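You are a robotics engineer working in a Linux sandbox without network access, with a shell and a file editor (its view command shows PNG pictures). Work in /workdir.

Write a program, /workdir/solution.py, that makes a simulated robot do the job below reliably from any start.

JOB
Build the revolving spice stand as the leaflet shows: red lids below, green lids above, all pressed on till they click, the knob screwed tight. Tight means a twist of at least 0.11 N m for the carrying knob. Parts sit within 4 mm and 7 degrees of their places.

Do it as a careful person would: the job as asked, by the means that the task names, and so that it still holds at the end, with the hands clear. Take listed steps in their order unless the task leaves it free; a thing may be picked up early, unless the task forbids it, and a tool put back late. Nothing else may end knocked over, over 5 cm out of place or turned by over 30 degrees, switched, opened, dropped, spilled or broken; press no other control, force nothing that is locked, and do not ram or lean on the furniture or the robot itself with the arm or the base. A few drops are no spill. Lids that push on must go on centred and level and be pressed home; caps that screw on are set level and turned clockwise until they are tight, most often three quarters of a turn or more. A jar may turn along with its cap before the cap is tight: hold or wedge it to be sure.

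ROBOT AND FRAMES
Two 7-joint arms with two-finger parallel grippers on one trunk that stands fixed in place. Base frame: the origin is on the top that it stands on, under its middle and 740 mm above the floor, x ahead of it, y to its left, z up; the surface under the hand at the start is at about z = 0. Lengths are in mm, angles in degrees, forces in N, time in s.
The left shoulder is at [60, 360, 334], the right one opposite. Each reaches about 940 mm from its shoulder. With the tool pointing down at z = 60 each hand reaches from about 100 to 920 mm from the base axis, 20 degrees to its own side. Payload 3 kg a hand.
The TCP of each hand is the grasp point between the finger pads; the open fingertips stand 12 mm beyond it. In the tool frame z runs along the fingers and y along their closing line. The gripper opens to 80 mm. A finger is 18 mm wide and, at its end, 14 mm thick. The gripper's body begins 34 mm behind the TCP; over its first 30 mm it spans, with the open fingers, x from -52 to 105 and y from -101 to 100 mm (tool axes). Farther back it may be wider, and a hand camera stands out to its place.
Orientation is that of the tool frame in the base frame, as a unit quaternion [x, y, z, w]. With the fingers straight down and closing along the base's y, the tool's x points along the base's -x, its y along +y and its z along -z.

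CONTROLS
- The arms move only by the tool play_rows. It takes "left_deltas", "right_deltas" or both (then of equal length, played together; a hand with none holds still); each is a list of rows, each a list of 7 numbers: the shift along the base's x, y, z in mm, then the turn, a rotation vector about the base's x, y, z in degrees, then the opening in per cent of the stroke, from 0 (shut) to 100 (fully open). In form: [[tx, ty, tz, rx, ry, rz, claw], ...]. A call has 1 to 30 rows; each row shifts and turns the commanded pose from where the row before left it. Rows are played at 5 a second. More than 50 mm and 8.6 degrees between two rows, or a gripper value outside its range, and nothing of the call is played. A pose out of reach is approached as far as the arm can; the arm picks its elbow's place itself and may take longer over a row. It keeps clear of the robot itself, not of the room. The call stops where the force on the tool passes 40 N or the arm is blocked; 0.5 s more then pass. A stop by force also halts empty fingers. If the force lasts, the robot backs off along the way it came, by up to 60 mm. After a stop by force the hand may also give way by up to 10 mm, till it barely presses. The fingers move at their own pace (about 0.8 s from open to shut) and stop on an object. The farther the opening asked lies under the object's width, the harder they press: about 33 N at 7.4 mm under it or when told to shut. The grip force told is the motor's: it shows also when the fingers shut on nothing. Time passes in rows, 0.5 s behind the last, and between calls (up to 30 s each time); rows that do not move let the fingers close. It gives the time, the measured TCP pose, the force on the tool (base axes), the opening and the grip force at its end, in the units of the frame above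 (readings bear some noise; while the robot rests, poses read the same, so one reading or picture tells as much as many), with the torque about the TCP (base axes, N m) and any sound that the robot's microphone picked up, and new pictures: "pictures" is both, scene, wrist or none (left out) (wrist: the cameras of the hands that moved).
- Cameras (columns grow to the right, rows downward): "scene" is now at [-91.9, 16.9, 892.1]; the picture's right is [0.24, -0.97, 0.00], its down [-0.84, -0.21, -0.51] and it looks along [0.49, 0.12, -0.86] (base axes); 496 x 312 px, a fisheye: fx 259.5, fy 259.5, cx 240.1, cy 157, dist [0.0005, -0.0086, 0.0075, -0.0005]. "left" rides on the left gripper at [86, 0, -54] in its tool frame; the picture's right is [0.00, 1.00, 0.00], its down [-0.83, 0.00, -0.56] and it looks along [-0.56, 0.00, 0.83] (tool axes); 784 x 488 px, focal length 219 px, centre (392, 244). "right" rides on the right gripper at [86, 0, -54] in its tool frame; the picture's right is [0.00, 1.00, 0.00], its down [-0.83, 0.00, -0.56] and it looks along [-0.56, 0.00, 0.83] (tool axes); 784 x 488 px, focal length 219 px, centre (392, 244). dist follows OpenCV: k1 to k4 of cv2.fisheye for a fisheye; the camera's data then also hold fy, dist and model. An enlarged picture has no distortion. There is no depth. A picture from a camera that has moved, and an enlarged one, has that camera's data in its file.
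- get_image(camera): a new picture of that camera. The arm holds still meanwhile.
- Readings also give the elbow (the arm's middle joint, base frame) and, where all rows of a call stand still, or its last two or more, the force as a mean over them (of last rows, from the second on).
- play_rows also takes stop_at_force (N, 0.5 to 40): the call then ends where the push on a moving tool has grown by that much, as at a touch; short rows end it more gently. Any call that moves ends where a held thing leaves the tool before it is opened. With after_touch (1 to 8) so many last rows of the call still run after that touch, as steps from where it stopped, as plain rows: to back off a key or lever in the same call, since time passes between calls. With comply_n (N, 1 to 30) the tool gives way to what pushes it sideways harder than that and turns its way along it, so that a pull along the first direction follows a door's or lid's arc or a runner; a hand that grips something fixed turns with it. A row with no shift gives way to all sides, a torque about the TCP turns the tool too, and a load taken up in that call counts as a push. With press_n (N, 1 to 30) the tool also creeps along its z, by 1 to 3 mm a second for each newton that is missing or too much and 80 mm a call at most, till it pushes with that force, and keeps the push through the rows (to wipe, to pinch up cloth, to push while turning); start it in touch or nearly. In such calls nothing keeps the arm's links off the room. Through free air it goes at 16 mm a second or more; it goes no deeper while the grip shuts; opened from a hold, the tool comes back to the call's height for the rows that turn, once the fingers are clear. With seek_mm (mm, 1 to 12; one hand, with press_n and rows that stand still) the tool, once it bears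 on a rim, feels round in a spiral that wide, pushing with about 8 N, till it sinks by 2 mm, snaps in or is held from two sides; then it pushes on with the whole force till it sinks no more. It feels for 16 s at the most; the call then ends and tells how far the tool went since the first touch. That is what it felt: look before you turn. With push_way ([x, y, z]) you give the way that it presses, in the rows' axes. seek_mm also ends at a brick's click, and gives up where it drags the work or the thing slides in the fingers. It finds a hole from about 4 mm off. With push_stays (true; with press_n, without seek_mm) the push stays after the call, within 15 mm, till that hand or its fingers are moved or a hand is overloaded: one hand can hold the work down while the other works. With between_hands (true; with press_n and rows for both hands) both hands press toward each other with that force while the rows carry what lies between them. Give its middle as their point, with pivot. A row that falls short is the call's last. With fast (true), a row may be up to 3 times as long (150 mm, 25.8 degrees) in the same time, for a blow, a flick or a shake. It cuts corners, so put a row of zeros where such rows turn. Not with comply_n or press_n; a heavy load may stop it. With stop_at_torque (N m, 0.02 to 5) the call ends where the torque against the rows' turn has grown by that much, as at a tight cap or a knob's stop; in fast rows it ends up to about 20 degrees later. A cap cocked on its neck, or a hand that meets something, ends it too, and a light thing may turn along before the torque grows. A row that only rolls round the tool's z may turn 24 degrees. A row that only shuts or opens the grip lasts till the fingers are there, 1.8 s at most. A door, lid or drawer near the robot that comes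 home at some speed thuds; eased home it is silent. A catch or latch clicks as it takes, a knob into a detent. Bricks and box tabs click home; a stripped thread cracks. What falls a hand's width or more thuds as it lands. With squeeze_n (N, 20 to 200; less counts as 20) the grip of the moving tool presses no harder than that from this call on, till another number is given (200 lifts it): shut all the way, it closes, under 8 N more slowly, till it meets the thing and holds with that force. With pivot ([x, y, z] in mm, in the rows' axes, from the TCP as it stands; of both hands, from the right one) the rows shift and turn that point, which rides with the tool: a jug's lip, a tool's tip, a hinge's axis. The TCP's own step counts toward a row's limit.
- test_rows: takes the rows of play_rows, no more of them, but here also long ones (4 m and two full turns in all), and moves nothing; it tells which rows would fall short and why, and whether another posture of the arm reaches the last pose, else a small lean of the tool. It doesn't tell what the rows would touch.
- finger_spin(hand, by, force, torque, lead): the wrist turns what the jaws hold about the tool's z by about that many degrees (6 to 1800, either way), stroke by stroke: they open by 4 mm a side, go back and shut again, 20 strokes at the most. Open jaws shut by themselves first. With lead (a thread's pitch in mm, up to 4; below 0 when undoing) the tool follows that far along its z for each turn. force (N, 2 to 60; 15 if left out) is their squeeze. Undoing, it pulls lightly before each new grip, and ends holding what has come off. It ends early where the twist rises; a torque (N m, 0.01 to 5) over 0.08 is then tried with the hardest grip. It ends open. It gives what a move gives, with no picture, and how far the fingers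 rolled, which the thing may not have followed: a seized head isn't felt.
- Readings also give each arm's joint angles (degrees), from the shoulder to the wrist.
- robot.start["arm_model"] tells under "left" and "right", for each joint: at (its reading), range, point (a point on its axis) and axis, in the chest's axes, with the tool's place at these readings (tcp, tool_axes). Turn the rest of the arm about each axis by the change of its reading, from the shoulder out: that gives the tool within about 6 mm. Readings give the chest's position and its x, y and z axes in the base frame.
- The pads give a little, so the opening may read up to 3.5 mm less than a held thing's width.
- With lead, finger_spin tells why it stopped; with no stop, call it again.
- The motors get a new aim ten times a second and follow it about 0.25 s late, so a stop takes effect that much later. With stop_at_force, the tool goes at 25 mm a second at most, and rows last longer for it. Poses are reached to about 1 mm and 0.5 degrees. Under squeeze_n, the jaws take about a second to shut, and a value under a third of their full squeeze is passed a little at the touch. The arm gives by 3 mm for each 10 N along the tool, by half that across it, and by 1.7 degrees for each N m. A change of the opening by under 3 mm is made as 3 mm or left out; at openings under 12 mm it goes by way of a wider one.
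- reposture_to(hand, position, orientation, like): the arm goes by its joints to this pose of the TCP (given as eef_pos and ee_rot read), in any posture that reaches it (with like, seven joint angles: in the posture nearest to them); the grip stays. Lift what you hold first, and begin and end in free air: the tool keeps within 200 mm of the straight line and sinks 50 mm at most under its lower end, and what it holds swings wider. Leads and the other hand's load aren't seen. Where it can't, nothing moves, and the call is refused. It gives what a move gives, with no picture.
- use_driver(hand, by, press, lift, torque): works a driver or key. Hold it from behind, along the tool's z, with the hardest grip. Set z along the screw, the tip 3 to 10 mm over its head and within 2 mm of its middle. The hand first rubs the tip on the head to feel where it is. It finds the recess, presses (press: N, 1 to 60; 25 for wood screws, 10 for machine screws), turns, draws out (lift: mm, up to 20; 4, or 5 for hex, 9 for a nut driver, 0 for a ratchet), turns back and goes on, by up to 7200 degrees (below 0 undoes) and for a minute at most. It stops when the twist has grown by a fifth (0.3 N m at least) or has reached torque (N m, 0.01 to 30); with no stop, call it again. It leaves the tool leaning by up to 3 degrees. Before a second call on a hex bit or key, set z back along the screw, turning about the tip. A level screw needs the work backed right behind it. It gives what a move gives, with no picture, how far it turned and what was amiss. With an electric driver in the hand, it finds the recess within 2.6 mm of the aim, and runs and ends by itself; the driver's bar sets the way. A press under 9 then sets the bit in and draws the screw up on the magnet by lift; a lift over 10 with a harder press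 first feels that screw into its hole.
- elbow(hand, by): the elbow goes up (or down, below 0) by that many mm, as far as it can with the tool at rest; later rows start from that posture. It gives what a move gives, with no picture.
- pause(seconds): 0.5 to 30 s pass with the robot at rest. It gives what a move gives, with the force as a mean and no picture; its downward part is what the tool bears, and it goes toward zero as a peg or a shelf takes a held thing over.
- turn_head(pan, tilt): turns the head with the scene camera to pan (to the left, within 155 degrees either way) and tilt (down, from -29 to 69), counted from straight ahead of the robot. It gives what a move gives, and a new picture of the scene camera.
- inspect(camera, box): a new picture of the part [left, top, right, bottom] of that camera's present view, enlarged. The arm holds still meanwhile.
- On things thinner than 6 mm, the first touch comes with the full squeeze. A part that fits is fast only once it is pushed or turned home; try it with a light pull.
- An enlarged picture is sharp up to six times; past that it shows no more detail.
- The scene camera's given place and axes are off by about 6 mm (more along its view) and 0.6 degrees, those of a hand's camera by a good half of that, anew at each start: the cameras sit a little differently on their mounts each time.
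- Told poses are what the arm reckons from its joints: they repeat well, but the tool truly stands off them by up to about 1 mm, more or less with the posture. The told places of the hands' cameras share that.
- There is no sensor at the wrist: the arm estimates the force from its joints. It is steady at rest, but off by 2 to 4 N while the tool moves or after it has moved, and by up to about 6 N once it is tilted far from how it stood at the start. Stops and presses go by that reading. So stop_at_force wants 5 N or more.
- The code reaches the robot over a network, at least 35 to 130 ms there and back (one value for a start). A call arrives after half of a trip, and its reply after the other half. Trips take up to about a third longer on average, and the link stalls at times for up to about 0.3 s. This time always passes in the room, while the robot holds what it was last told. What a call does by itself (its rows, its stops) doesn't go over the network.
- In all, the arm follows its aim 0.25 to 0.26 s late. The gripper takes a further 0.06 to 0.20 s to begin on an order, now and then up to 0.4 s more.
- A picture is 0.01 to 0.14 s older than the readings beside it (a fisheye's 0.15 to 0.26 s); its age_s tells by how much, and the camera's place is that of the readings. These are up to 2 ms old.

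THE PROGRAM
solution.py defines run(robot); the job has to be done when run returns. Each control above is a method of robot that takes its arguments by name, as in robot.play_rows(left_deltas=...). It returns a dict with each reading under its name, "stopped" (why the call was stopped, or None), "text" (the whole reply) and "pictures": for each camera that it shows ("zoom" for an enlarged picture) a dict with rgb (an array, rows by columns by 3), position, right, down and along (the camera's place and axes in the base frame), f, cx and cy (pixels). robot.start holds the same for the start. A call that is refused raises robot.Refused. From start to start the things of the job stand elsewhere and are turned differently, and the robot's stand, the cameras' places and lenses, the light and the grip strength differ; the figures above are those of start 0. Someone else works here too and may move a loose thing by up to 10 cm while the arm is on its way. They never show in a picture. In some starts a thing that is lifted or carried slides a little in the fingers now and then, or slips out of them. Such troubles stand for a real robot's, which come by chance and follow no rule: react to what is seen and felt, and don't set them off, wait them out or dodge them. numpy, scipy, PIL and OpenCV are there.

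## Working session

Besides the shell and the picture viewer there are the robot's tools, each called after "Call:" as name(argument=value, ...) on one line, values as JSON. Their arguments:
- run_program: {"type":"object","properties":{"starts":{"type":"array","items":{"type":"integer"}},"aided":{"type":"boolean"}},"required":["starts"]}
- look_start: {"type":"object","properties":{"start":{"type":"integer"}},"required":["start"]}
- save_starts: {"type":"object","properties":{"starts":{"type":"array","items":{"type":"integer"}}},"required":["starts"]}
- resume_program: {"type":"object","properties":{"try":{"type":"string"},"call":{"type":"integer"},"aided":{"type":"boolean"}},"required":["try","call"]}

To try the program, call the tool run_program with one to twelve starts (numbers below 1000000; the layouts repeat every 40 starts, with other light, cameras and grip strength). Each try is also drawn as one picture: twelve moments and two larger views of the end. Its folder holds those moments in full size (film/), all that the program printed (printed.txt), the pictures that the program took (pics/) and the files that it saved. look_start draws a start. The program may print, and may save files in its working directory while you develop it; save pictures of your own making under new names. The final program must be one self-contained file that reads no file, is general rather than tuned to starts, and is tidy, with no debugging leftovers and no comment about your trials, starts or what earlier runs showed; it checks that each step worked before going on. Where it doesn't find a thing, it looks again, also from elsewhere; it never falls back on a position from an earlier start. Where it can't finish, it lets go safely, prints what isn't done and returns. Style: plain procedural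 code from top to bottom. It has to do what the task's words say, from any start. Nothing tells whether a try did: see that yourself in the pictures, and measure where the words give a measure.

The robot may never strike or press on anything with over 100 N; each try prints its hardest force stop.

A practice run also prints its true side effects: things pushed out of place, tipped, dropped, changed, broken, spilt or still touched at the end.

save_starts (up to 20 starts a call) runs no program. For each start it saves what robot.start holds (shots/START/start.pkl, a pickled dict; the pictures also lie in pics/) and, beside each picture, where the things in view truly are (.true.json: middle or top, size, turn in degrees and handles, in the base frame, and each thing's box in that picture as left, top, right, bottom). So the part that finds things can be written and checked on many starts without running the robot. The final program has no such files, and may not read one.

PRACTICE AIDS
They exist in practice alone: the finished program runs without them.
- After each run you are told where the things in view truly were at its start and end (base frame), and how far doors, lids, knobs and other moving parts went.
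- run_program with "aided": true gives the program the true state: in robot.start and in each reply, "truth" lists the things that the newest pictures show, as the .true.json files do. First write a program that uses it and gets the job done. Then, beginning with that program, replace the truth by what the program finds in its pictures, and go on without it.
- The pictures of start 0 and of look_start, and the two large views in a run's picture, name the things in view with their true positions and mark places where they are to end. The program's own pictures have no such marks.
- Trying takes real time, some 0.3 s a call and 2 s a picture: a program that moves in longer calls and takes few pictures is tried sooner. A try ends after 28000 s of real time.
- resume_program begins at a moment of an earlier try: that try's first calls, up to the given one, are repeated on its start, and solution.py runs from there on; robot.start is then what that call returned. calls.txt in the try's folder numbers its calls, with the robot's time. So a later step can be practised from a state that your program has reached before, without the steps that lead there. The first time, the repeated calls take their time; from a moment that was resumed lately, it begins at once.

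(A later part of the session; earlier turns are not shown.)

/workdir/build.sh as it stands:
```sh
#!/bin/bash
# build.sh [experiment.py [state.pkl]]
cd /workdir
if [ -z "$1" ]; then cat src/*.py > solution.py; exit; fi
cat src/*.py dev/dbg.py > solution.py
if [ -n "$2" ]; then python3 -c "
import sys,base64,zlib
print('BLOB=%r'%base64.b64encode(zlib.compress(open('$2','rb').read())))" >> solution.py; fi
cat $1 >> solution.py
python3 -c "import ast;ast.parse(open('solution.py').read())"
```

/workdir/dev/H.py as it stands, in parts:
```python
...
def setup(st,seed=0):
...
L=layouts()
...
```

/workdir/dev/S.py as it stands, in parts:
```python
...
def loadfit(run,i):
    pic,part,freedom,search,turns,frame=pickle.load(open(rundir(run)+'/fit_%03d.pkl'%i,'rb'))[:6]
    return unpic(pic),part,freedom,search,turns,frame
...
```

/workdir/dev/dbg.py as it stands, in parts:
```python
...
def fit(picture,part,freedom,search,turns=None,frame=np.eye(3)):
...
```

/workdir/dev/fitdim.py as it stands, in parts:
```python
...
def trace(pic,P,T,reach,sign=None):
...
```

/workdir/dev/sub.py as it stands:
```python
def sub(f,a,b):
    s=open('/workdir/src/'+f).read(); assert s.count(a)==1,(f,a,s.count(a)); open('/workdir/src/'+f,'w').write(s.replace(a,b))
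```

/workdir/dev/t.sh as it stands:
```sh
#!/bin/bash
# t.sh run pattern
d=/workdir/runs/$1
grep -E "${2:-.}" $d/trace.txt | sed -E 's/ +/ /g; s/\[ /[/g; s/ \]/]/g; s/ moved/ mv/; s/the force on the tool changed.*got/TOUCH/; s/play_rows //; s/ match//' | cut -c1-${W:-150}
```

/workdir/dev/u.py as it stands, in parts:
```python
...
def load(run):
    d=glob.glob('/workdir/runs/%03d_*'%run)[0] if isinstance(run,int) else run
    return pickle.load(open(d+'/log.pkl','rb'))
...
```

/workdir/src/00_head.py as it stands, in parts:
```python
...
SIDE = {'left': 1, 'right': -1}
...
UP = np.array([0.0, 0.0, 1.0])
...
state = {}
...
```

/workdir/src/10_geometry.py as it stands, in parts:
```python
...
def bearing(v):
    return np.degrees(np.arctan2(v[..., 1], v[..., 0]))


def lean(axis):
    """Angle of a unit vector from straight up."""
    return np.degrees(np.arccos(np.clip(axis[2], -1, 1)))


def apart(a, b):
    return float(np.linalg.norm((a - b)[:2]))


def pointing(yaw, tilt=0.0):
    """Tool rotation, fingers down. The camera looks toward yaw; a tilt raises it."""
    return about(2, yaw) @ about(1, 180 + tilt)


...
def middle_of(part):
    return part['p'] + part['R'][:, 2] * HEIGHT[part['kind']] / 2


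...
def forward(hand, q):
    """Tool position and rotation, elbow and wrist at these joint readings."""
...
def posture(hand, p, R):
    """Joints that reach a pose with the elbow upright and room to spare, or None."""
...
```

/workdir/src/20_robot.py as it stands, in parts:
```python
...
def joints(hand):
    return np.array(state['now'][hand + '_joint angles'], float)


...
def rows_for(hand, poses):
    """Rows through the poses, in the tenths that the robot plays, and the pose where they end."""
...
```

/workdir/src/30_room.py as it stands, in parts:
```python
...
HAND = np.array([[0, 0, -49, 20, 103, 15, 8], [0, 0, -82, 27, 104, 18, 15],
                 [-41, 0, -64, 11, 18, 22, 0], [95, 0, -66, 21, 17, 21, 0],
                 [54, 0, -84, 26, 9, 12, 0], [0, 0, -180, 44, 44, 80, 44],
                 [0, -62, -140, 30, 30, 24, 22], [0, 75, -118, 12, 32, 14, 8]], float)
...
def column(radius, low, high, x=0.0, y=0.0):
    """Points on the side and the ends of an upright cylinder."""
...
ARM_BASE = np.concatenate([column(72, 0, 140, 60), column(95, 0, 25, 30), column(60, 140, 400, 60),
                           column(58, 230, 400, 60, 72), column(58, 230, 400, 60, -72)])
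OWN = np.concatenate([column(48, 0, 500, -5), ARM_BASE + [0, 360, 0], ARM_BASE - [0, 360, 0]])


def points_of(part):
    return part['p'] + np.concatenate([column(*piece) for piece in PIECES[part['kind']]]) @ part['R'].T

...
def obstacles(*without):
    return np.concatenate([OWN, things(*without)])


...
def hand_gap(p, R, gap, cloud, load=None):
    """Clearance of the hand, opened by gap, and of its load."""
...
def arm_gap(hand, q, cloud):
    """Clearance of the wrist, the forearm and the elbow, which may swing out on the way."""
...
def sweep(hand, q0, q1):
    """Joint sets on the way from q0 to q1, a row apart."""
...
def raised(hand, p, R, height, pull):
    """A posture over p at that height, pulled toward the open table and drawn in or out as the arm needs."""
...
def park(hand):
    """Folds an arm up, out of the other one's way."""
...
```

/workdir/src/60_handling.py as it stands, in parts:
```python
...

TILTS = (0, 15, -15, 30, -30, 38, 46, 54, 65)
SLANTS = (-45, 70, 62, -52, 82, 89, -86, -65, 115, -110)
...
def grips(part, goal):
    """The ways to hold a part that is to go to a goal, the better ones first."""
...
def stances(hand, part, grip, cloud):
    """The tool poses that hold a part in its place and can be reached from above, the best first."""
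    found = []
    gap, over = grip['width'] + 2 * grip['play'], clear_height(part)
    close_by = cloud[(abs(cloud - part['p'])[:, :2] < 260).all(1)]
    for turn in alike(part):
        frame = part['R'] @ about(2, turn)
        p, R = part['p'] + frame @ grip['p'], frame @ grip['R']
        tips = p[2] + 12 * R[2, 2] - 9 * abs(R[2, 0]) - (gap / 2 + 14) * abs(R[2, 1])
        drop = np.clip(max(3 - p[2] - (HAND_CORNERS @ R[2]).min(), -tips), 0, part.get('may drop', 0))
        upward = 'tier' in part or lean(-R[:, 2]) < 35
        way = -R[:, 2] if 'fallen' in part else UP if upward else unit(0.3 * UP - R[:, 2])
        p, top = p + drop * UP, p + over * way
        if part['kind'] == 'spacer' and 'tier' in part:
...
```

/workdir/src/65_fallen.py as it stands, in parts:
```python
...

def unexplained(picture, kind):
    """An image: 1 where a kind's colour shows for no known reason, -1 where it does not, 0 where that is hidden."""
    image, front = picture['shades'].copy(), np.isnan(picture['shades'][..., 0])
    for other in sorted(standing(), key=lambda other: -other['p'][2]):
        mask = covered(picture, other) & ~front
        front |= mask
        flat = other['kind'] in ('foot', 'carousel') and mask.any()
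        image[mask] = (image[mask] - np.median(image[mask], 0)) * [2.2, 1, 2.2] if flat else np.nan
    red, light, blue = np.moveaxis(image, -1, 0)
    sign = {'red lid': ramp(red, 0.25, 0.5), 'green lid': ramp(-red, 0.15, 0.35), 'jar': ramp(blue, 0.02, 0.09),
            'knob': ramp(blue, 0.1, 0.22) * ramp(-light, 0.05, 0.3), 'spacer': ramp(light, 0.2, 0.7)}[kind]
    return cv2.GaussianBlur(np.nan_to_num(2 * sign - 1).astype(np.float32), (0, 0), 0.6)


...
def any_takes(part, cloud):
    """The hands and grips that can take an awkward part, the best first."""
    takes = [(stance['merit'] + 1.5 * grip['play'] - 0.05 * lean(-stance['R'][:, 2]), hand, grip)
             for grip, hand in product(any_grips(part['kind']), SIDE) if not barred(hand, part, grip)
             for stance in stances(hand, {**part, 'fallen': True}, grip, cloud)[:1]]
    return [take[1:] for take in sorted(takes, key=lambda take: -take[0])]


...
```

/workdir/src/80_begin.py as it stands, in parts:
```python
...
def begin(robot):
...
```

View /workdir/runs/072_start36/film.png

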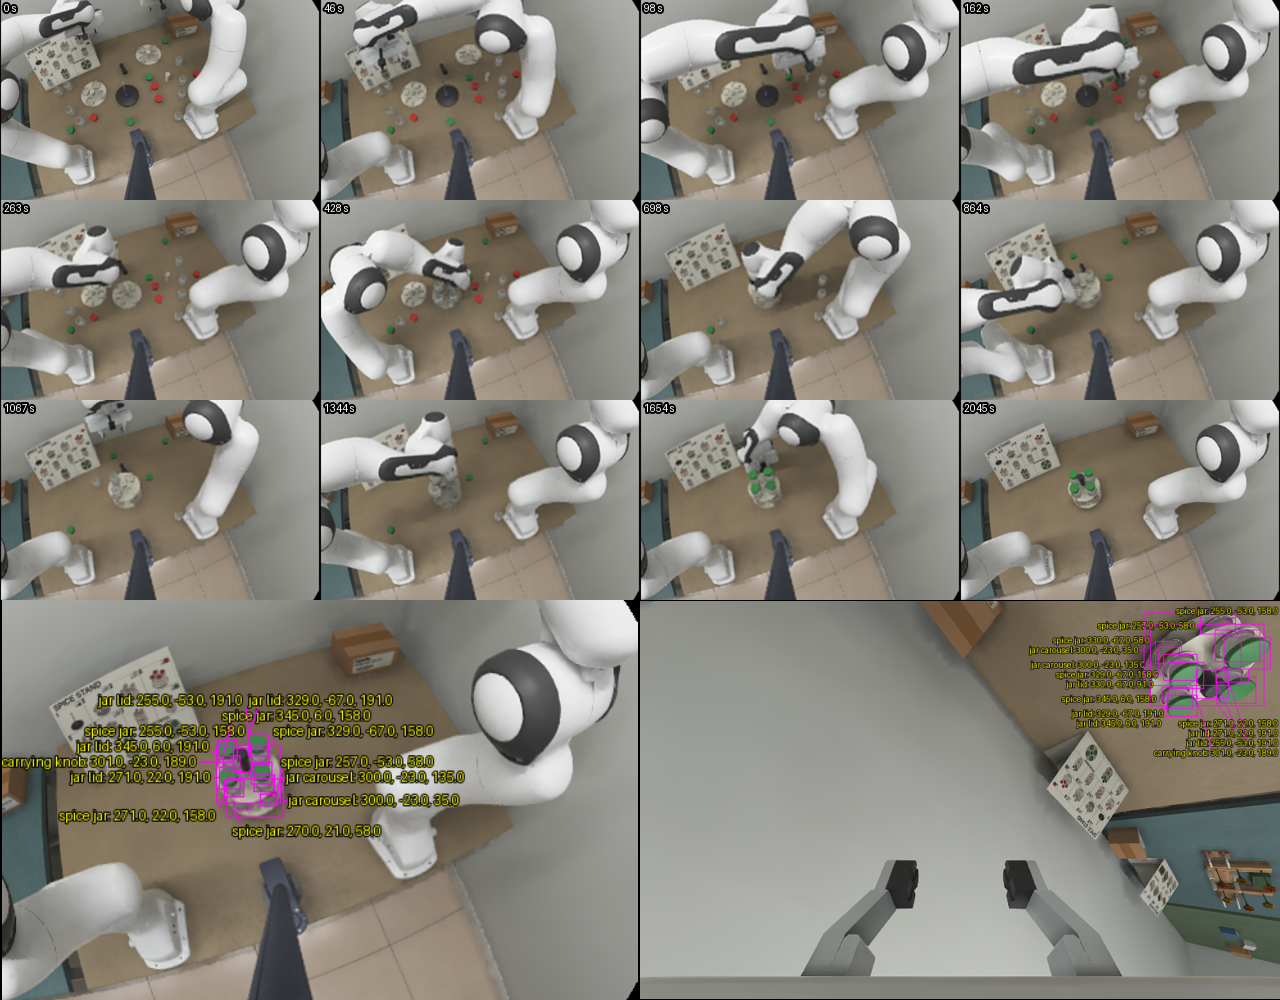

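```bash
cd /workdir && W=210 dev/t.sh 073_start36 'PICK jar|FAILED|survey|RESCUE|SEARCH|REFINED|NO REPO|UNFOLD' | head -70
```

```text
[48 t=45] survey 10 walls [777. -723. 709.] axis [303. -21.] n 3 
[145 t=159] survey 10 walls [771. -720. 709.] axis [300. -21.] n 21 kno 515 -49L 0.58; jar 322 324 0.69
[164 t=186] PICK jar right [74.24 -235.36 0.14] tilt 54 cpu 24
[239 t=197] FAILED the right hand finds no way to the jar
[239 t=197] PICK jar right [74.24 -235.36 0.14] tilt 65 cpu 30
[275 t=197] FAILED the right hand finds no way to the jar
[304 t=268] PICK jar right [322.09 324.56 0.16] tilt 0 cpu 58
[328 t=312] PICK jar right [391.87 -387.93 0.18] tilt 0 cpu 69
[350 t=352] PICK jar left [483.8 385.69 0.22] tilt 0 cpu 80
[373 t=397] PICK jar left [261.43 -350.2 0.22] tilt -15 cpu 92
[387 t=423] FAILED the left hand lost its load
[487 t=532] survey 10 walls [771. -720. 709.] axis [300.2 -23.71] n 21 kno 516 -49L 0.64; jar 256 -320L 0.91
[487 t=532] PICK jar left [492.28 311.9 0.22] tilt -15 cpu 112
[674 t=862] PICK jar right [237.46 274.63 0.17] tilt 0 cpu 215
[677 t=880] NO REPOSTURE right [237.46 274.63 121.17] [57. 36.1 19.2 101.4 -15.6 45.5 -35.8] [74.44 34.25 0. 102.05 0.33 43.7 -46.]
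[689 t=890] FAILED the right hand lost its load
[692 t=893] NO REPOSTURE right [240.5 270.5 199.3] [54.6 28.5 22.1 101.3 -13.4 52.9 -37.3] [74.02 26.71 0. 101.48 -0.68 52. -45.]
[692 t=893] UNFOLD right [240.5 270.5 199.3] [54.6 28.5 22.1 101.3 -13.4 52.9 -37.3]
[765 t=971] survey 10 walls [771. -720. 709.] axis [301.25 -22.35] n 21 kno 516 -49L 0.57; jar 256 -320L 0.91; jar 207 236L 0.44
[765 t=971] PICK jar left [186.03 -306.09 0.23] tilt -30 cpu 240
[790 t=1026] PICK jar left [75.15 -234.43 0.07] tilt 54 cpu 245
[808 t=1026] FAILED the left hand finds no way to the jar
[808 t=1026] PICK jar left [256.09 -320.42 21.97] tilt 82 cpu 266
[838 t=1026] FAILED the left hand finds no way to the jar
[838 t=1026] PICK jar left [256.09 -320.42 21.97] tilt 89 cpu 285
[841 t=1076] FAILED the jar is not where it was
[910 t=1157] survey 10 walls [771. -720. 709.] axis [299.43 -23.76] n 21 kno 516 -49L 0.59; jar 256 -320L 0.90; jar 207 236L 0.43
[910 t=1157] PICK jar left [256.09 -320.52 21.84] tilt 89 cpu 310
[917 t=1192] FAILED the jar is not where it was
[988 t=1271] survey 10 walls [771. -720. 709.] axis [299.43 -23.76] n 21 kno 516 -49L 0.60; jar 256 -320L 0.90; jar 208 236L 0.44
[988 t=1271] PICK jar left [256.26 -320.59 22.13] tilt 89 cpu 336
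[995 t=1303] FAILED the jar is not where it was
[1063 t=1381] survey 10 walls [771. -720. 709.] axis [299.43 -23.76] n 21 kno 516 -49L 0.57; jar 256 -320L 0.92; jar 207 236L 0.44
[1063 t=1381] PICK jar left [256.21 -320.54 21.76] tilt 89 cpu 362
[1070 t=1414] FAILED the jar is not where it was
[1139 t=1495] survey 10 walls [774. -720. 709.] axis [299.43 -23.76] n 21 kno 516 -49L 0.63; jar 256 -320L 0.92; jar 167 182L 0.43
[1139 t=1495] PICK jar left [256.22 -320.6 21.86] tilt 89 cpu 388
[1146 t=1529] FAILED the jar is not where it was
[1214 t=1606] survey 10 walls [771. -720. 709.] axis [299.43 -23.76] n 21 kno 516 -49L 0.62; jar 256 -320L 0.92; jar 207 236L 0.43
[1214 t=1606] PICK jar left [256.16 -320.78 21.97] tilt 89 cpu 414
[1221 t=1640] FAILED the jar is not where it was
[1289 t=1717] survey 10 walls [771. -720. 709.] axis [299.43 -23.76] n 21 kno 516 -49L 0.65; jar 256 -320L 0.91; jar 207 236L 0.45
[1289 t=1717] PICK jar left [256.01 -320.45 21.98] tilt 89 cpu 440
[1296 t=1750] FAILED the jar is not where it was
[1364 t=1823] survey 10 walls [771. -720. 709.] axis [299.43 -23.76] n 21 kno 516 -49L 0.61; jar 256 -320L 0.90; jar 207 236L 0.40
[1364 t=1823] PICK jar left [256.19 -320.35 22.05] tilt 89 cpu 464
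[1371 t=1855] FAILED the jar is not where it was
```

```bash
cd /workdir && W=520 dev/t.sh 073_start36 '^\[(16[5-8]|2[34][0-1]|79[1-3]) ' | head -12; echo; W=200 dev/t.sh 073_start36 '^\[(839|84[01]) '; echo; grep -o 'fall short[^/]*' runs/073_start36/trace.txt | sed -E 's/[0-9.]+/N/g' | cut -c1-200 | sort | uniq -c | sort -rn | head
```

```text
[168 t=197] test_rows right {} p None F None T None open None | right hand would fall short: row 26, 27 (row 26: the arm would meet the robot's body; short by 8.0 mm and 0.0 degrees; no clear posture reaches the last pose from here; it does with the tool turned by [-4.0, -8.0, 12.0] degrees about the base axes)
[230 t=197] test_rows right {} p None F None T None open None | right hand would fall short: row 27, 28 (row 27: the arm would meet the robot's body; short by 28.0 mm and 0.0 degrees; no clear posture reaches the last pose from here; it does with the tool turned by [-12.0, -12.0, 24.0] degrees about the base axes)
[231 t=197] test_rows right {} p None F None T None open None | right hand would fall short: row 29, 30 (row 29: the arm would meet the robot's body; short by 28.0 mm and 0.0 degrees; no clear posture reaches the last pose from here; it does with the tool turned by [-12.0, -12.0, 24.0] degrees about the base axes)
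[240 t=197] test_rows right {} p None F None T None open None | right hand would fall short: row 27, 28 (row 27: the arm would meet the robot's body; short by 6.0 mm and 0.0 degrees; no clear posture reaches the last pose from here; it does with the tool turned by [-3.0, -5.0, 14.0] degrees about the base axes)
[241 t=197] test_rows right {} p None F None T None open None | right hand would fall short: row 26, 27 (row 26: the arm would meet the robot's body; short by 6.0 mm and 0.0 degrees; no clear posture reaches the last pose from here; it does with the tool turned by [-3.0, -5.0, 14.0] degrees about the base axes)
[791 t=1026] test_rows left {} p None F None T None open None | left hand would fall short: row 29, 30 (row 29: the arm would meet the robot's body; short by 41.0 mm and 0.0 degrees; no clear posture reaches the last pose from here)
[792 t=1026] test_rows left {} p None F None T None open None | left hand would fall short: row 17 (row 17: the arm would meet the robot's body; short by 41.0 mm and 0.0 degrees; no clear posture reaches the last pose from here)
[793 t=1026] test_rows left {} p None F None T None open None | left hand would fall short: row 29, 30 (row 29: the arm would meet the robot's body; short by 41.0 mm and 0.0 degrees; no clear posture reaches the last pose from here)

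[841 t=1076] fit 224 jar 0.15 p [261.42 -319. 21.96] mv [5.33 1.42 -0.01] turn [0. 0. 7.78]
[841 t=1076] FAILED the jar is not where it was
[841 t=1076] SAVED failed_841

    108 fall short: row N, N (row N: the arm would meet the robot's body; short by N mm and N degrees; no clear posture reaches the last pose from here; it does with the tool turned by [-N, -N, N] degrees abo
     24 fall short: row N, N, N (row N: the arm would meet the robot's body; short by N mm and N degrees; no clear posture reaches the last pose from here; it does with the tool turned by [-N, N, -N] degrees 
      9 fall short: row N, N (row N: the arm would meet the robot's body; short by N mm and N degrees; no clear posture reaches the last pose from here)
      9 fall short: row N (row N: the arm would meet the robot's body; short by N mm and N degrees; no clear posture reaches the last pose from here)
      6 fall short: row N, N, N (row N: the arm would meet the other arm; short by N mm and N degrees; no clear posture reaches the last pose from here; it does with the tool turned by [-N, N, -N] degrees abo
```

```bash
cd /workdir && cat > dev/e12.py <<'E'
def run(robot):
    begin(robot)
    for h in SIDE: park(h)
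    rng=np.random.default_rng(1); out=[]; hand='right'; state['gap'][hand]=62.
    while len(out)<900:
        p=np.array([rng.uniform(20,220),rng.uniform(-420,330),rng.choice([14,20,46,67])])
        R=pointing(rng.uniform(0,360),rng.choice([0,15,-15,30,-30,38,46,54,65,75,85,-45]))
        q=posture(hand,p,R)
        if q is None or cKDTree(OWN).query(p)[0]<25: continue
        hg=hand_gap(p,R,62,OWN); ag=arm_gap(hand,q,OWN)
        if min(hg,ag)<-3 or (min(hg,ag)>29 and rng.random()<.75): continue
        up=posture(hand,p+75*UP,R)
        if up is None or abs(up-q).max()>70: continue
        hi=raised(hand,p,R,330,150)
        if hi is None: continue
        way=[forward(hand,s)[:2] for a,b in((joints(hand),hi),(hi,up)) for s in sweep(hand,a,b)]+[(p+37*UP,R),(p,R)]
        stride=int(np.ceil(len(way)/28)); way=way[:-2][::-1][::stride][::-1]+way[-2:]
        try: t=robot.test_rows(right_deltas=rows_for(hand,way)[0])['text']
        except robot.Refused as e: continue
        out.append((p,R,q,hg,ag,len(way),t))
    _pk.dump(out,open('oracle.pkl','wb')); print(len(out),sum('fall short' in o[-1] for o in out))
E
./build.sh dev/e12.py
```

```text
(no output)
```

Call:
run_program(starts=[36], aided=true)

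```text
start 36: the program ran to its end; ended at 126 s after 905 calls; force stops 0; side effects: none; picture: runs/074_start36/film.png
truly, at the start (base frame, mm): spice stand foot middle [300.0, -23.0, 81.0], turned -86.0 degrees; jar carousel middle [390.0, 166.0, 15.0], turned 102.0 degrees; spice jar middle [484.0, 385.0, 34.0], turned -86.0 degrees; spice jar middle [237.0, 274.0, 34.0], turned 159.0 degrees; spice jar middle [322.0, 324.0, 34.0], turned 151.0 degrees; spice jar middle [492.0, 311.0, 34.0], turned 39.0 degrees; jar carousel middle [532.0, -240.0, 15.0], turned -12.0 degrees; spice jar middle [74.0, -235.0, 34.0], turned -124.0 degrees; spice jar middle [393.0, -388.0, 34.0], turned -39.0 degrees; spice jar middle [185.0, -307.0, 34.0], turned 54.0 degrees; spice jar middle [262.0, -350.0, 34.0], turned -33.0 degrees; spacer tube middle [314.0, -276.0, 35.0], turned -10.0 degrees; jar lid middle [296.0, -192.0, 9.0], turned 180.0 degrees; jar lid middle [215.0, -183.0, 9.0], turned -28.0 degrees; jar lid middle [243.0, 199.0, 9.0], turned 117.0 degrees; jar lid middle [283.0, -464.0, 9.0], turned 19.0 degrees
truly, at the end (base frame, mm): spice stand foot middle [300.0, -23.0, 81.0], turned -86.0 degrees; jar carousel middle [390.0, 166.0, 15.0], turned 102.0 degrees; spice jar middle [484.0, 385.0, 34.0], turned -86.0 degrees; spice jar middle [237.0, 274.0, 34.0], turned 159.0 degrees; spice jar middle [322.0, 324.0, 34.0], turned 151.0 degrees; spice jar middle [492.0, 311.0, 34.0], turned 39.0 degrees; jar carousel middle [532.0, -240.0, 15.0], turned -12.0 degrees; spice jar middle [74.0, -235.0, 34.0], turned -124.0 degrees; spice jar middle [393.0, -388.0, 34.0], turned -39.0 degrees; spice jar middle [185.0, -307.0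, 34.0], turned 54.0 degrees; spice jar middle [262.0, -350.0, 34.0], turned -33.0 degrees; spacer tube middle [314.0, -276.0, 35.0], turned -10.0 degrees; jar lid middle [296.0, -192.0, 9.0], turned 180.0 degrees; jar lid middle [215.0, -183.0, 9.0], turned -28.0 degrees; jar lid middle [243.0, 199.0, 9.0], turned 117.0 degrees; jar lid middle [283.0, -464.0, 9.0], turned 19.0 degrees
900 121
```

```bash
cd /workdir/dev && cat > o1.py <<'E'
from S import *
import re,collections
state['walls']=(900,-900,900)
D=pickle.load(open('/workdir/runs/074_start36/oracle.pkl','rb'))
print(collections.Counter(re.sub(r'[-\d.]+','N',(re.search(r'\(row \d+: ([^;]*)',d[-1]) or [0,'ok'])[1]) for d in D))
n=len(column(48,0,500,-5)); m=len(ARM_BASE); T,Lb,Rb=OWN[:n],OWN[n:n+m],OWN[n+m:]
rows=[]
for p,R,q,hg,ag,nn,t in D:
    bad='fall short' in t; last=bad and str(nn) in re.search(r'short: row ([^(]*)',t)[1].replace(',',' ').split()
    sh=float(re.search(r'short by ([\d.]+)',t)[1]) if bad else 0
    g=[hand_gap(p+1000*UP,R,62,c+1000*UP) for c in (T,Lb,Rb)]+[arm_gap('right',q,c) for c in (T,Lb)]
    rows.append([bad,last,sh,*g,*p,lean(-R[:,2]),q[3]])
A=np.array(rows,float); np.save('/workdir/tmp/A.npy',A)
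names='handT handOther handOwn armT armOther'.split()
for i,nm in enumerate(names):
    others=np.delete(A[:,3:8],i,1).min(1)>=29
    s=''
    for lo,hi in ((-5,2),(2,6),(6,10),(10,15),(15,20),(20,25),(25,29.9),(29.9,45),(45,999)):
        k=others&(A[:,3+i]>=lo)&(A[:,3+i]<hi); s+=' %g:%d/%d'%(lo,A[k,0].sum(),k.sum())
    print(nm,s)
print('bad not last',(A[:,0]>A[:,1]).sum())
k=(A[:,0]>0)&(A[:,3:8].min(1)>10); print(A[k][:30].round())
E
python3 o1.py
```

```text
Counter({'ok': 779, "the arm would meet the robot's body": 112, 'the arm would meet the other arm': 9})
handT  -5:1/7 2:1/8 6:1/10 10:1/9 15:0/6 20:0/16 25:0/9 29.9:0/444 45:0/0
handOther  -5:7/7 2:2/2 6:4/4 10:2/4 15:6/6 20:1/2 25:2/4 29.9:0/444 45:0/0
handOwn  -5:3/3 2:6/6 6:6/6 10:4/4 15:4/5 20:5/5 25:1/2 29.9:0/444 45:0/0
armT  -5:0/7 2:0/16 6:0/15 10:0/22 15:0/22 20:0/31 25:0/34 29.9:0/66 45:0/376
armOther  -5:0/0 2:0/0 6:0/0 10:0/1 15:0/1 20:0/3 25:0/4 29.9:0/14 45:0/431
bad not last 16
[[   1.    1.   21.   30.   30.   18.  100.  100.  189. -327.   67.   65.  163.]
 [   1.    1.   25.   30.   15.   30.   56.   78.  106.  245.   67.   85.  105.]
 [   1.    1.   11.   30.   13.   30.   31.   13.  215.  265.   67.   15.  103.]
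 [   1.    1.   27.   30.   16.   30.   66.   87.  156.  273.   67.   75.   64.]
 [   1.    1.   17.   30.   30.   14.   81.   81.  208. -241.   46.   85.  154.]
 [   1.    1.   19.   30.   27.   30.   54.   79.   80.  161.   67.   85.   98.]
 [   1.    1.   35.   30.   30.   11.  100.  100.   69. -229.   67.   85.  155.]
 [   1.    1.   17.   30.   16.   30.   39.   86.  162.  318.   67.   54.   79.]
 [   1.    0.   14.   30.   30.   21.  100.  100.  180. -271.   46.   65.  162.]
 [   1.    1.   35.   30.   15.   30.   29.   79.  208.  236.   14.   30.  113.]
 [   1.    1.   22.   30.   22.   30.   55.  100.  147.  255.   67.   65.   85.]
 [   1.    1.    8.   30.   23.   30.   11.   19.  181.  233.   20.    0.  113.]
 [   1.    0.   18.   30.   26.   30.   58.  100.  157.  246.   46.   65.   74.]
 [   1.    1.    6.   30.   30.   23.  100.  100.  157. -318.   67.   75.  157.]
 [   1.    1.   28.   30.   16.   30.   34.   69.  211.  228.   67.   15.  118.]
 [   1.    0.   36.   30.   14.   30.   24.   32.  159.  257.   20.   38.   99.]
 [   1.    1.   26.   30.   25.   30.   22.   40.  181.  211.   46.    0.  119.]
 [   1.    0.    4.   30.   30.   24.   21.   82.  135. -258.   46.   85.  146.]
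 [   1.    1.   35.   30.   13.   30.   36.   27.  104.  181.   67.   46.  110.]
 [   1.    1.   24.   30.   18.   30.   36.   81.  202.  230.   20.   30.  114.]
 [   1.    1.   27.   30.   13.   30.   34.   93.   73.  231.   67.   75.  113.]
 [   1.    1.    8.   30.   11.   30.   21.   38.  173.  305.   46.   38.   63.]
 [   1.    1.   30.   30.   26.   30.   26.   28.  127.  136.   46.   65.   85.]
 [   1.    1.   30.   30.   27.   30.   24.   61.  134.  265.   46.   54.  112.]
 [   1.    1.   40.   30.   14.   30.   21.   85.  173.  203.   46.   15.  124.]
 [   1.    1.   10.   30.   24.   30.   22.   98.  166.  186.   14.   15.  125.]
 [   1.    1.   20.   30.   30.   15.  100.  100.  133. -275.   67.   75.  157.]
 [   1.    1.   34.   30.   20.   30.   32.   15.  148.  194.   46.   30.  110.]
 [   1.    1.   34.   11.   30.   30.   74.  100.   77.  -53.   20.   54.  146.]
 [   1.    1.   38.   30.   18.   30.   37.   64.  184.  212.   67.   54.   65.]]
```

```bash
cd /workdir/dev && cat > o2.py <<'E'
from S import *
import re
D=pickle.load(open('/workdir/runs/074_start36/oracle.pkl','rb'))
def gap60(points,boxes):
    least=99.
    for box in boxes:
        x,y,z=(abs(points-box[:3])-box[3:6]).T; x,y=x+box[6],y+box[6]
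        side=np.hypot(np.maximum(x,0),np.maximum(y,0))+np.minimum(np.maximum(x,y),0)-box[6]
        least=min(least,(np.hypot(np.maximum(side,0),np.maximum(z,0))+np.minimum(np.maximum(side,z),0)).min())
    return least
comp={'plate':column(95,0,25,30),'low':column(72,0,140,60),'up':column(60,140,400,60),'sh':np.concatenate([column(58,230,400,60,72),column(58,230,400,60,-72)])}
fingers=np.array([[0,s*(31+y),z,10,w,11.5,3] for s in(1,-1) for y,z,w in((7.5,.5,7.5),(15,-22.5,13.5))])
hp={'fing':fingers,'body':HAND[:3],'cam':HAND[3:5],'link':HAND[5:]}
rows=[]
for p,R,q,hg,ag,nn,t in D:
    bad='fall short' in t; last=bad and str(nn) in re.search(r'short: row ([^(]*)',t)[1].replace(',',' ').split()
    if bad and not last: continue
    s=1 if p[1]>0 else -1
    g=[gap60((c+[0,360*s,0]-p)@R,b) for c in comp.values() for b in hp.values()]
    g+=[gap60((column(48,0,500,-5)-p)@R,b) for b in hp.values()]
    rows.append([bad,s,arm_gap.__call__('right',q,ARM_BASE+[0,360,0]) if state.setdefault('walls',(900,-900,900)) else 0,*g])
A=np.array(rows,float); names=['arm']+[c+'-'+h for c in list(comp)+['trunk'] for h in hp]
for s in(-1,1):
    B=A[A[:,1]==s]; ok=B[B[:,0]==0]; bad=B[B[:,0]==1]; lim=ok[:,2:].min(0)
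    print('side',s,len(ok),len(bad)); print(' '.join('%s %.0f(%d)'%(n,l,(bad[:,2+i]<l).sum()) for i,(n,l) in enumerate(zip(names,lim))))
    print('unexplained',(~(bad[:,2:]<lim).any(1)).sum())
E
python3 o2.py
```

```text
side -1 353 27
arm 38(0) plate-fing 42(13) plate-body 19(4) plate-cam 99(1) plate-link 33(0) low-fing 30(14) low-body 28(15) low-cam 30(0) low-link 38(1) up-fing 82(12) up-body 65(11) up-cam 38(0) up-link 82(1) sh-fing 99(0) sh-body 89(0) sh-cam 30(1) sh-link 81(0) trunk-fing 12(4) trunk-body -2(0) trunk-cam -2(0) trunk-link -2(0)
unexplained 1
side 1 426 78
arm -0(3) plate-fing 42(29) plate-body 27(13) plate-cam 60(1) plate-link 26(1) low-fing 42(32) low-body 28(52) low-cam 20(14) low-link 23(11) up-fing 83(25) up-body 42(30) up-cam 27(15) up-link 35(8) sh-fing 99(0) sh-body 60(1) sh-cam 43(11) sh-link 8(4) trunk-fing 9(2) trunk-body -2(0) trunk-cam 1(0) trunk-link 9(0)
unexplained 2
```

```bash
cd /workdir/dev && cat > o3.py <<'E'
from S import *
import re
state['walls']=(900,-900,900)
D=pickle.load(open('/workdir/runs/074_start36/oracle.pkl','rb'))
D=[(p,R,'fall short' in t) for p,R,q,hg,ag,nn,t in D if not('fall short' in t and str(nn) not in re.search(r'short: row ([^(]*)',t)[1].replace(',',' ').split())]
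bad=np.array([d[2] for d in D]); res=[]
def gaps(c): return np.array([hand_gap(p+1000*UP,R,62,c+1000*UP) for p,R,_ in D])
both=lambda c:np.concatenate([c+[0,360,0],c-[0,360,0]])
low={(r,h):gaps(both(column(r,0,h,60))) for r in(92,96,98,100,103) for h in(100,140,180)}
up={r:gaps(both(column(r,140,400,60))) for r in(60,70,78,85,92)}
tr={(r,h):gaps(column(r,0,h,-5)) for r in(48,54,58) for h in (40,500)}
for a,b,c in product(low,up,tr):
    no=np.min([low[a],up[b],tr[c]],0)<=2; res.append(((bad&~no).sum()+(no&~bad).sum(),(bad&~no).sum(),(no&~bad).sum(),a,b,c))
for r in sorted(res)[:10]: print(r)
E
python3 o3.py | sed 's/np.int64//g'
```

```text
((11), (5), (6), (100, 100), 92, (54, 40))
((13), (3), (10), (100, 100), 92, (58, 40))
((13), (4), (9), (100, 140), 92, (54, 40))
((13), (6), (7), (100, 140), 60, (54, 40))
((13), (6), (7), (100, 140), 70, (54, 40))
((13), (6), (7), (100, 140), 78, (54, 40))
((13), (6), (7), (100, 140), 85, (54, 40))
((13), (7), (6), (98, 140), 92, (54, 40))
((13), (7), (6), (100, 100), 92, (48, 40))
((13), (9), (4), (96, 140), 92, (54, 40))
```

```bash
cd /workdir/dev && python3 - <<'E'
from sub import sub
sub('30_room.py',"""ARM_BASE - [0, 360, 0]])
""","""ARM_BASE - [0, 360, 0]])

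# Points on the zones round the bases that the robot itself keeps its hands out of.
KEEP_OUT = np.concatenate([column(95, 0, 350, 60, y) for y in (360, -360)])
""")
sub('60_handling.py',"""    close_by = cloud[(abs(cloud - part['p'])[:, :2] < 260).all(1)]
""","""    close_by = np.concatenate([some[(abs(some - part['p'])[:, :2] < 260).all(1)] for some in (cloud, KEEP_OUT)])
""")
sub('60_handling.py',"TILTS = (0, 15, -15, 30, -30, 38, 46, 54, 65)","TILTS = (0, 15, -15, 30, -30, 38, 46, 54, 65, 75)")
E
cat > r2.py <<'E'
from H import *
setup(L[36]); part=min(state['loose'],key=lambda p:apart(p['p'],np.array([74,-235,0])))
def show(tag,cloud):
    print(tag,[(h[0],g['tilt'],len(s),round(s[0]['merit'],1),np.round(bearing(s[0]['R'][:,2]))) for g in grips(part,part) for h in SIDE for s in [stances(h,part,g,cloud)] if s], 'any',[(h[0],g['tilt'],g['p'][2].round()) for h,g in any_takes(part,cloud)][:8])
show('start',obstacles(part)); show('foot only',obstacles(*state['loose']))
for h in (103,203): show(h,np.concatenate([OWN,state['furniture'],state['axis']+column(84,0,h)]))
print([(p['kind'],p['p'][:2].round()) for p in state['loose'] if apart(p['p'],part['p'])<280])
E
python3 r2.py | sed 's/np.float64//g'
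```

```text
start [('r', 65, 1, (9.7), (-120.0)), ('r', 75, 1, (10.3), (-120.0))] any [('r', 60, (49.0)), ('r', 60, (33.0)), ('l', 60, (49.0)), ('r', 60, (49.0)), ('r', 60, (33.0)), ('l', 60, (49.0))]
foot only [('r', 65, 1, (9.7), (-120.0)), ('r', 75, 1, (10.3), (-120.0))] any [('r', 60, (49.0)), ('r', 60, (33.0)), ('l', 60, (49.0)), ('r', 60, (49.0)), ('r', 60, (33.0)), ('l', 60, (49.0))]
103 [('r', 65, 1, (9.7), (-120.0))] any [('r', 60, (49.0)), ('r', 60, (33.0)), ('l', 60, (49.0)), ('r', 60, (49.0)), ('r', 60, (33.0)), ('l', 60, (49.0)), ('l', 60, (33.0))]
203 [] any []
[('red lid', array([ 215., -183.])), ('red lid', array([ 296., -192.])), ('green lid', array([147.,   9.])), ('spacer', array([ 313., -276.])), ('jar', array([ 261., -350.])), ('jar', array([ 185., -307.])), ('jar', array([  74., -235.]))]
```

```bash
cd /workdir && python3 - <<'E'
s=open('dev/e12.py').read()
s=s.replace("if min(hg,ag)<-3 or (min(hg,ag)>29 and rng.random()<.75): continue","if min(hg,ag)<-45 or min(hg,ag)>12 or hand_gap(p,R,62,KEEP_OUT)<8: continue").replace("len(out)<900","len(out)<600").replace("default_rng(1)","default_rng(2)")
open('dev/e12.py','w').write(s)
E
./build.sh dev/e12.py
```

```text
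(no output)
```

Call:
run_program(starts=[36], aided=true)

```text
start 36: the program ran to its end; ended at 95 s after 605 calls; force stops 0; side effects: none; picture: runs/075_start36/film.png
truly, at the start (base frame, mm): spice stand foot middle [300.0, -23.0, 81.0], turned -86.0 degrees; jar carousel middle [390.0, 166.0, 15.0], turned 102.0 degrees; spice jar middle [484.0, 385.0, 34.0], turned -86.0 degrees; spice jar middle [237.0, 274.0, 34.0], turned 159.0 degrees; spice jar middle [322.0, 324.0, 34.0], turned 151.0 degrees; spice jar middle [492.0, 311.0, 34.0], turned 39.0 degrees; jar carousel middle [532.0, -240.0, 15.0], turned -12.0 degrees; spice jar middle [74.0, -235.0, 34.0], turned -124.0 degrees; spice jar middle [393.0, -388.0, 34.0], turned -39.0 degrees; spice jar middle [185.0, -307.0, 34.0], turned 54.0 degrees; spice jar middle [262.0, -350.0, 34.0], turned -33.0 degrees; spacer tube middle [314.0, -276.0, 35.0], turned -10.0 degrees; jar lid middle [296.0, -192.0, 9.0], turned 180.0 degrees; jar lid middle [215.0, -183.0, 9.0], turned -28.0 degrees; jar lid middle [243.0, 199.0, 9.0], turned 117.0 degrees; jar lid middle [283.0, -464.0, 9.0], turned 19.0 degrees
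truly, at the end (base frame, mm): spice stand foot middle [300.0, -23.0, 81.0], turned -86.0 degrees; jar carousel middle [390.0, 166.0, 15.0], turned 102.0 degrees; spice jar middle [484.0, 385.0, 34.0], turned -86.0 degrees; spice jar middle [237.0, 274.0, 34.0], turned 159.0 degrees; spice jar middle [322.0, 324.0, 34.0], turned 151.0 degrees; spice jar middle [492.0, 311.0, 34.0], turned 39.0 degrees; jar carousel middle [532.0, -240.0, 15.0], turned -12.0 degrees; spice jar middle [74.0, -235.0, 34.0], turned -124.0 degrees; spice jar middle [393.0, -388.0, 34.0], turned -39.0 degrees; spice jar middle [185.0, -307.0, 34.0], turned 54.0 degrees; spice jar middle [262.0, -350.0, 34.0], turned -33.0 degrees; spacer tube middle [314.0, -276.0, 35.0], turned -10.0 degrees; jar lid middle [296.0, -192.0, 9.0], turned 180.0 degrees; jar lid middle [215.0, -183.0, 9.0], turned -28.0 degrees; jar lid middle [243.0, 199.0, 9.0], turned 117.0 degrees; jar lid middle [283.0, -464.0, 9.0], turned 19.0 degrees
600 188
```

```bash
cd /workdir/dev && cat > o4.py <<'E'
from S import *
import re,collections
state['walls']=(900,-900,900)
D=pickle.load(open('/workdir/runs/075_start36/oracle.pkl','rb'))
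print(collections.Counter(re.sub(r'[-\d.]+','N',(re.search(r'\(row \d+: ([^;]*)',d[-1]) or [0,'ok'])[1]) for d in D))
n=len(column(48,0,500,-5)); m=len(ARM_BASE); T,Lb,Rb=OWN[:n],OWN[n:n+m],OWN[n+m:]
line=np.linspace([-5,0,0],[-5,0,500],101)
rows=[]
for p,R,q,hg,ag,nn,t in D:
    bad='fall short' in t; last=bad and str(nn) in re.search(r'short: row ([^(]*)',t)[1].replace(',',' ').split()
    if bad and not last: continue
    thin=column(20,0,500,-5)
    rows.append([bad,hand_gap(p+1000*UP,R,62,thin+1000*UP),arm_gap('right',q,thin),arm_gap('right',q,Lb),hand_gap(p+1000*UP,R,62,column(48,0,20,-5)+1000*UP)])
A=np.array(rows,float)
for i,nm in enumerate(['hand-thin','arm-thin','arm-other','hand-flange']):
    others=(np.delete(A[:,1:]-[25,15,10,12],i,1)>=0).all(1); s=''
    e=[-60,-30,-20,-10,-5,0,5,10,15,20,25,29.9,999]
    for lo,hi in zip(e,e[1:]):
        k=others&(A[:,1+i]>=lo)&(A[:,1+i]<hi); s+=' %g:%d/%d'%(lo,A[k,0].sum(),k.sum())
    print(nm,s)
E
python3 o4.py
```

```text
Counter({'ok': 412, "the arm would meet the robot's body": 163, 'the arm would meet the other arm': 25})
hand-thin  -60:4/4 -30:9/9 -20:15/18 -10:2/7 -5:5/21 0:3/12 5:3/9 10:3/13 15:2/11 20:2/13 25:1/15 29.9:9/182
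arm-thin  -60:1/3 -30:0/0 -20:2/22 -10:1/16 -5:1/14 0:1/12 5:5/15 10:2/17 15:1/22 20:0/25 25:2/30 29.9:7/120
arm-other  -60:0/0 -30:0/2 -20:0/5 -10:0/3 -5:0/5 0:0/9 5:0/2 10:0/6 15:0/1 20:0/3 25:0/2 29.9:10/185
hand-flange  -60:0/0 -30:0/0 -20:0/0 -10:0/0 -5:0/0 0:1/1 5:0/0 10:0/0 15:4/6 20:1/4 25:0/3 29.9:5/184
```

```bash
cd /workdir && python3 - <<'E'
from PIL import Image
import re
L=[l for l in open('runs/073_start36/trace.txt') if ' fit ' in l and ' jar ' in l]
ids=[224]+[int(re.search(r'fit (\d+)',l)[1]) for l in L if 'match 0.4' in l][:3]
print(ids); out=Image.new('RGB',(1200,700))
for k,i in enumerate(ids):
    im=Image.open('runs/073_start36/fit_%03d.jpg'%i); im.thumbnail((600,350)); out.paste(im,(600*(k%2),350*(k//2)))
out.save('tmp/a.png')
E
W=150 dev/t.sh 073_start36 ' fit .* jar ' | awk '$6<0.6' | head -14
```

```text
[224, 214, 220, 221]
[132 t=143] fit 33 jar 0.19 p [285.02 349.62 21.91] mv [-1.98 25.62 0.01] turn [-0. -0. -31.5]
[132 t=143] fit 34 jar 0.14 p [285.22 349.73 21.91] mv [0.2 0.11 -0.] turn [-0. -0. -0.23]
[132 t=143] fit 35 jar 0.12 p [343.05 314.68 21.93] mv [58.03 -34.94 0.02] turn [-0. 0. -179.25]
[132 t=143] fit 36 jar 0.32 p [320.22 325.18 67.93] mv [-0.78 1.18 -0.07] turn [0. -0. 0.01]
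[141 t=151] fit 40 jar 0.16 p [249.71 228.44 21.87] mv [46.71 -47.56 -0.03] turn [-0. 0. 100.03]
[141 t=151] fit 41 jar 0.20 p [249.42 228.38 21.86] mv [-0.29 -0.06 -0.01] turn [-0. -0. -0.25]
[141 t=151] fit 42 jar 0.19 p [242.04 292.87 21.9] mv [-7.67 64.43 0.03] turn [-0. 0. 171.44]
[141 t=151] fit 43 jar 0.34 p [234.65 275.34 67.97] mv [-2.35 -0.66 -0.03] turn [0. -0. -0.07]
[145 t=159] fit 45 jar 0.15 p [47.55 -288.32 21.92] mv [3.55 -54.32 0.02] turn [0. -0. 60.41]
[145 t=159] fit 46 jar 0.20 p [50.48 -289.25 21.92] mv [2.93 -0.93 -0.01] turn [0. -0. 3.61]
[145 t=159] fit 47 jar 0.15 p [76.89 -228.51 21.9] mv [29.34 59.81 -0.03] turn [-0. 0. -175.02]
[145 t=159] fit 48 jar 0.37 p [74.54 -233.32 67.97] mv [-3.46 0.68 -0.03] turn [-0. -0. 0.08]
[345 t=344] fit 79 jar 0.21 p [273.99 23.47 109.69] mv [0.36 -0.21 -0.58] turn [-0.2 0.24 0.01]
[345 t=344] fit 80 jar 0.39 p [273.47 24.13 101.19] mv [-0.42 -0.54 7.92] turn [-0.22 -3.35 -0.11]
```

View /workdir/tmp/a.png

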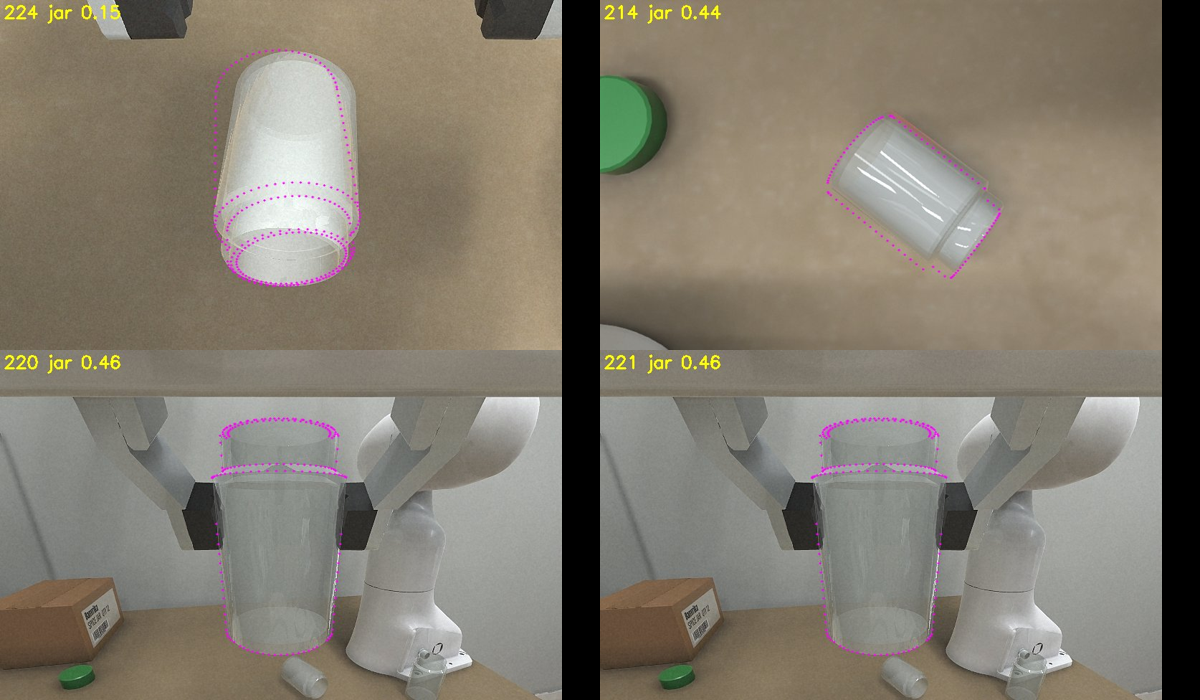

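```bash
cd /workdir/dev && cat > f12.py <<'E'
from S import *
import re
for l in open('/workdir/runs/073_start36/trace.txt'):
    if 'FAILED the jar is not where' in l:
        i=int(re.search(r'fit (\d+)',prev)[1]); pic,part,freedom,search,turns,frame=loadfit('073_start36',i)
        out=[]
        for s,g in ((12,turns),(4,None),(2,None),(0.3,None)):
            f=fit(pic,part,freedom,s,g); out.append('%.2f %s'%(f['match'],(middle_of(f)-middle_of(part))[:2].round(1)))
        print(i,out)
    prev=l
E
python3 f12.py
```

```text
224 ['0.15 [ 1.2 -0.7]', '0.58 [-1.  -1.6]', '0.58 [-1.  -1.6]', '0.58 [-1.  -1.6]']
248 ['0.26 [ 1.1 -0.4]', '0.58 [-1.2 -1.4]', '0.58 [-1.2 -1.4]', '0.58 [-1.2 -1.4]']
272 ['0.25 [ 0.9 -0.2]', '0.57 [-1.3 -1.3]', '0.58 [-1.3 -1.3]', '0.57 [-1.3 -1.3]']
296 ['0.26 [ 1.1 -0.4]', '0.58 [-1.1 -1.5]', '0.58 [-1.1 -1.5]', '0.58 [-1.1 -1.5]']
320 ['0.24 [-2.2 -2.3]', '0.57 [-1.3 -1.6]', '0.57 [-1.3 -1.6]', '0.57 [-1.3 -1.6]']
344 ['0.26 [ 0.9 -0.1]', '0.58 [-1.3 -1.3]', '0.57 [-1.3 -1.3]', '0.57 [-1.3 -1.3]']
368 ['0.21 [-2.2 -2.3]', '0.57 [-1.1 -1.5]', '0.57 [-1.1 -1.5]', '0.57 [-1.1 -1.5]']
392 ['0.24 [ 1.2 -0.3]', '0.59 [-1.  -1.5]', '0.59 [-1.  -1.5]', '0.59 [-1.  -1.5]']
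```

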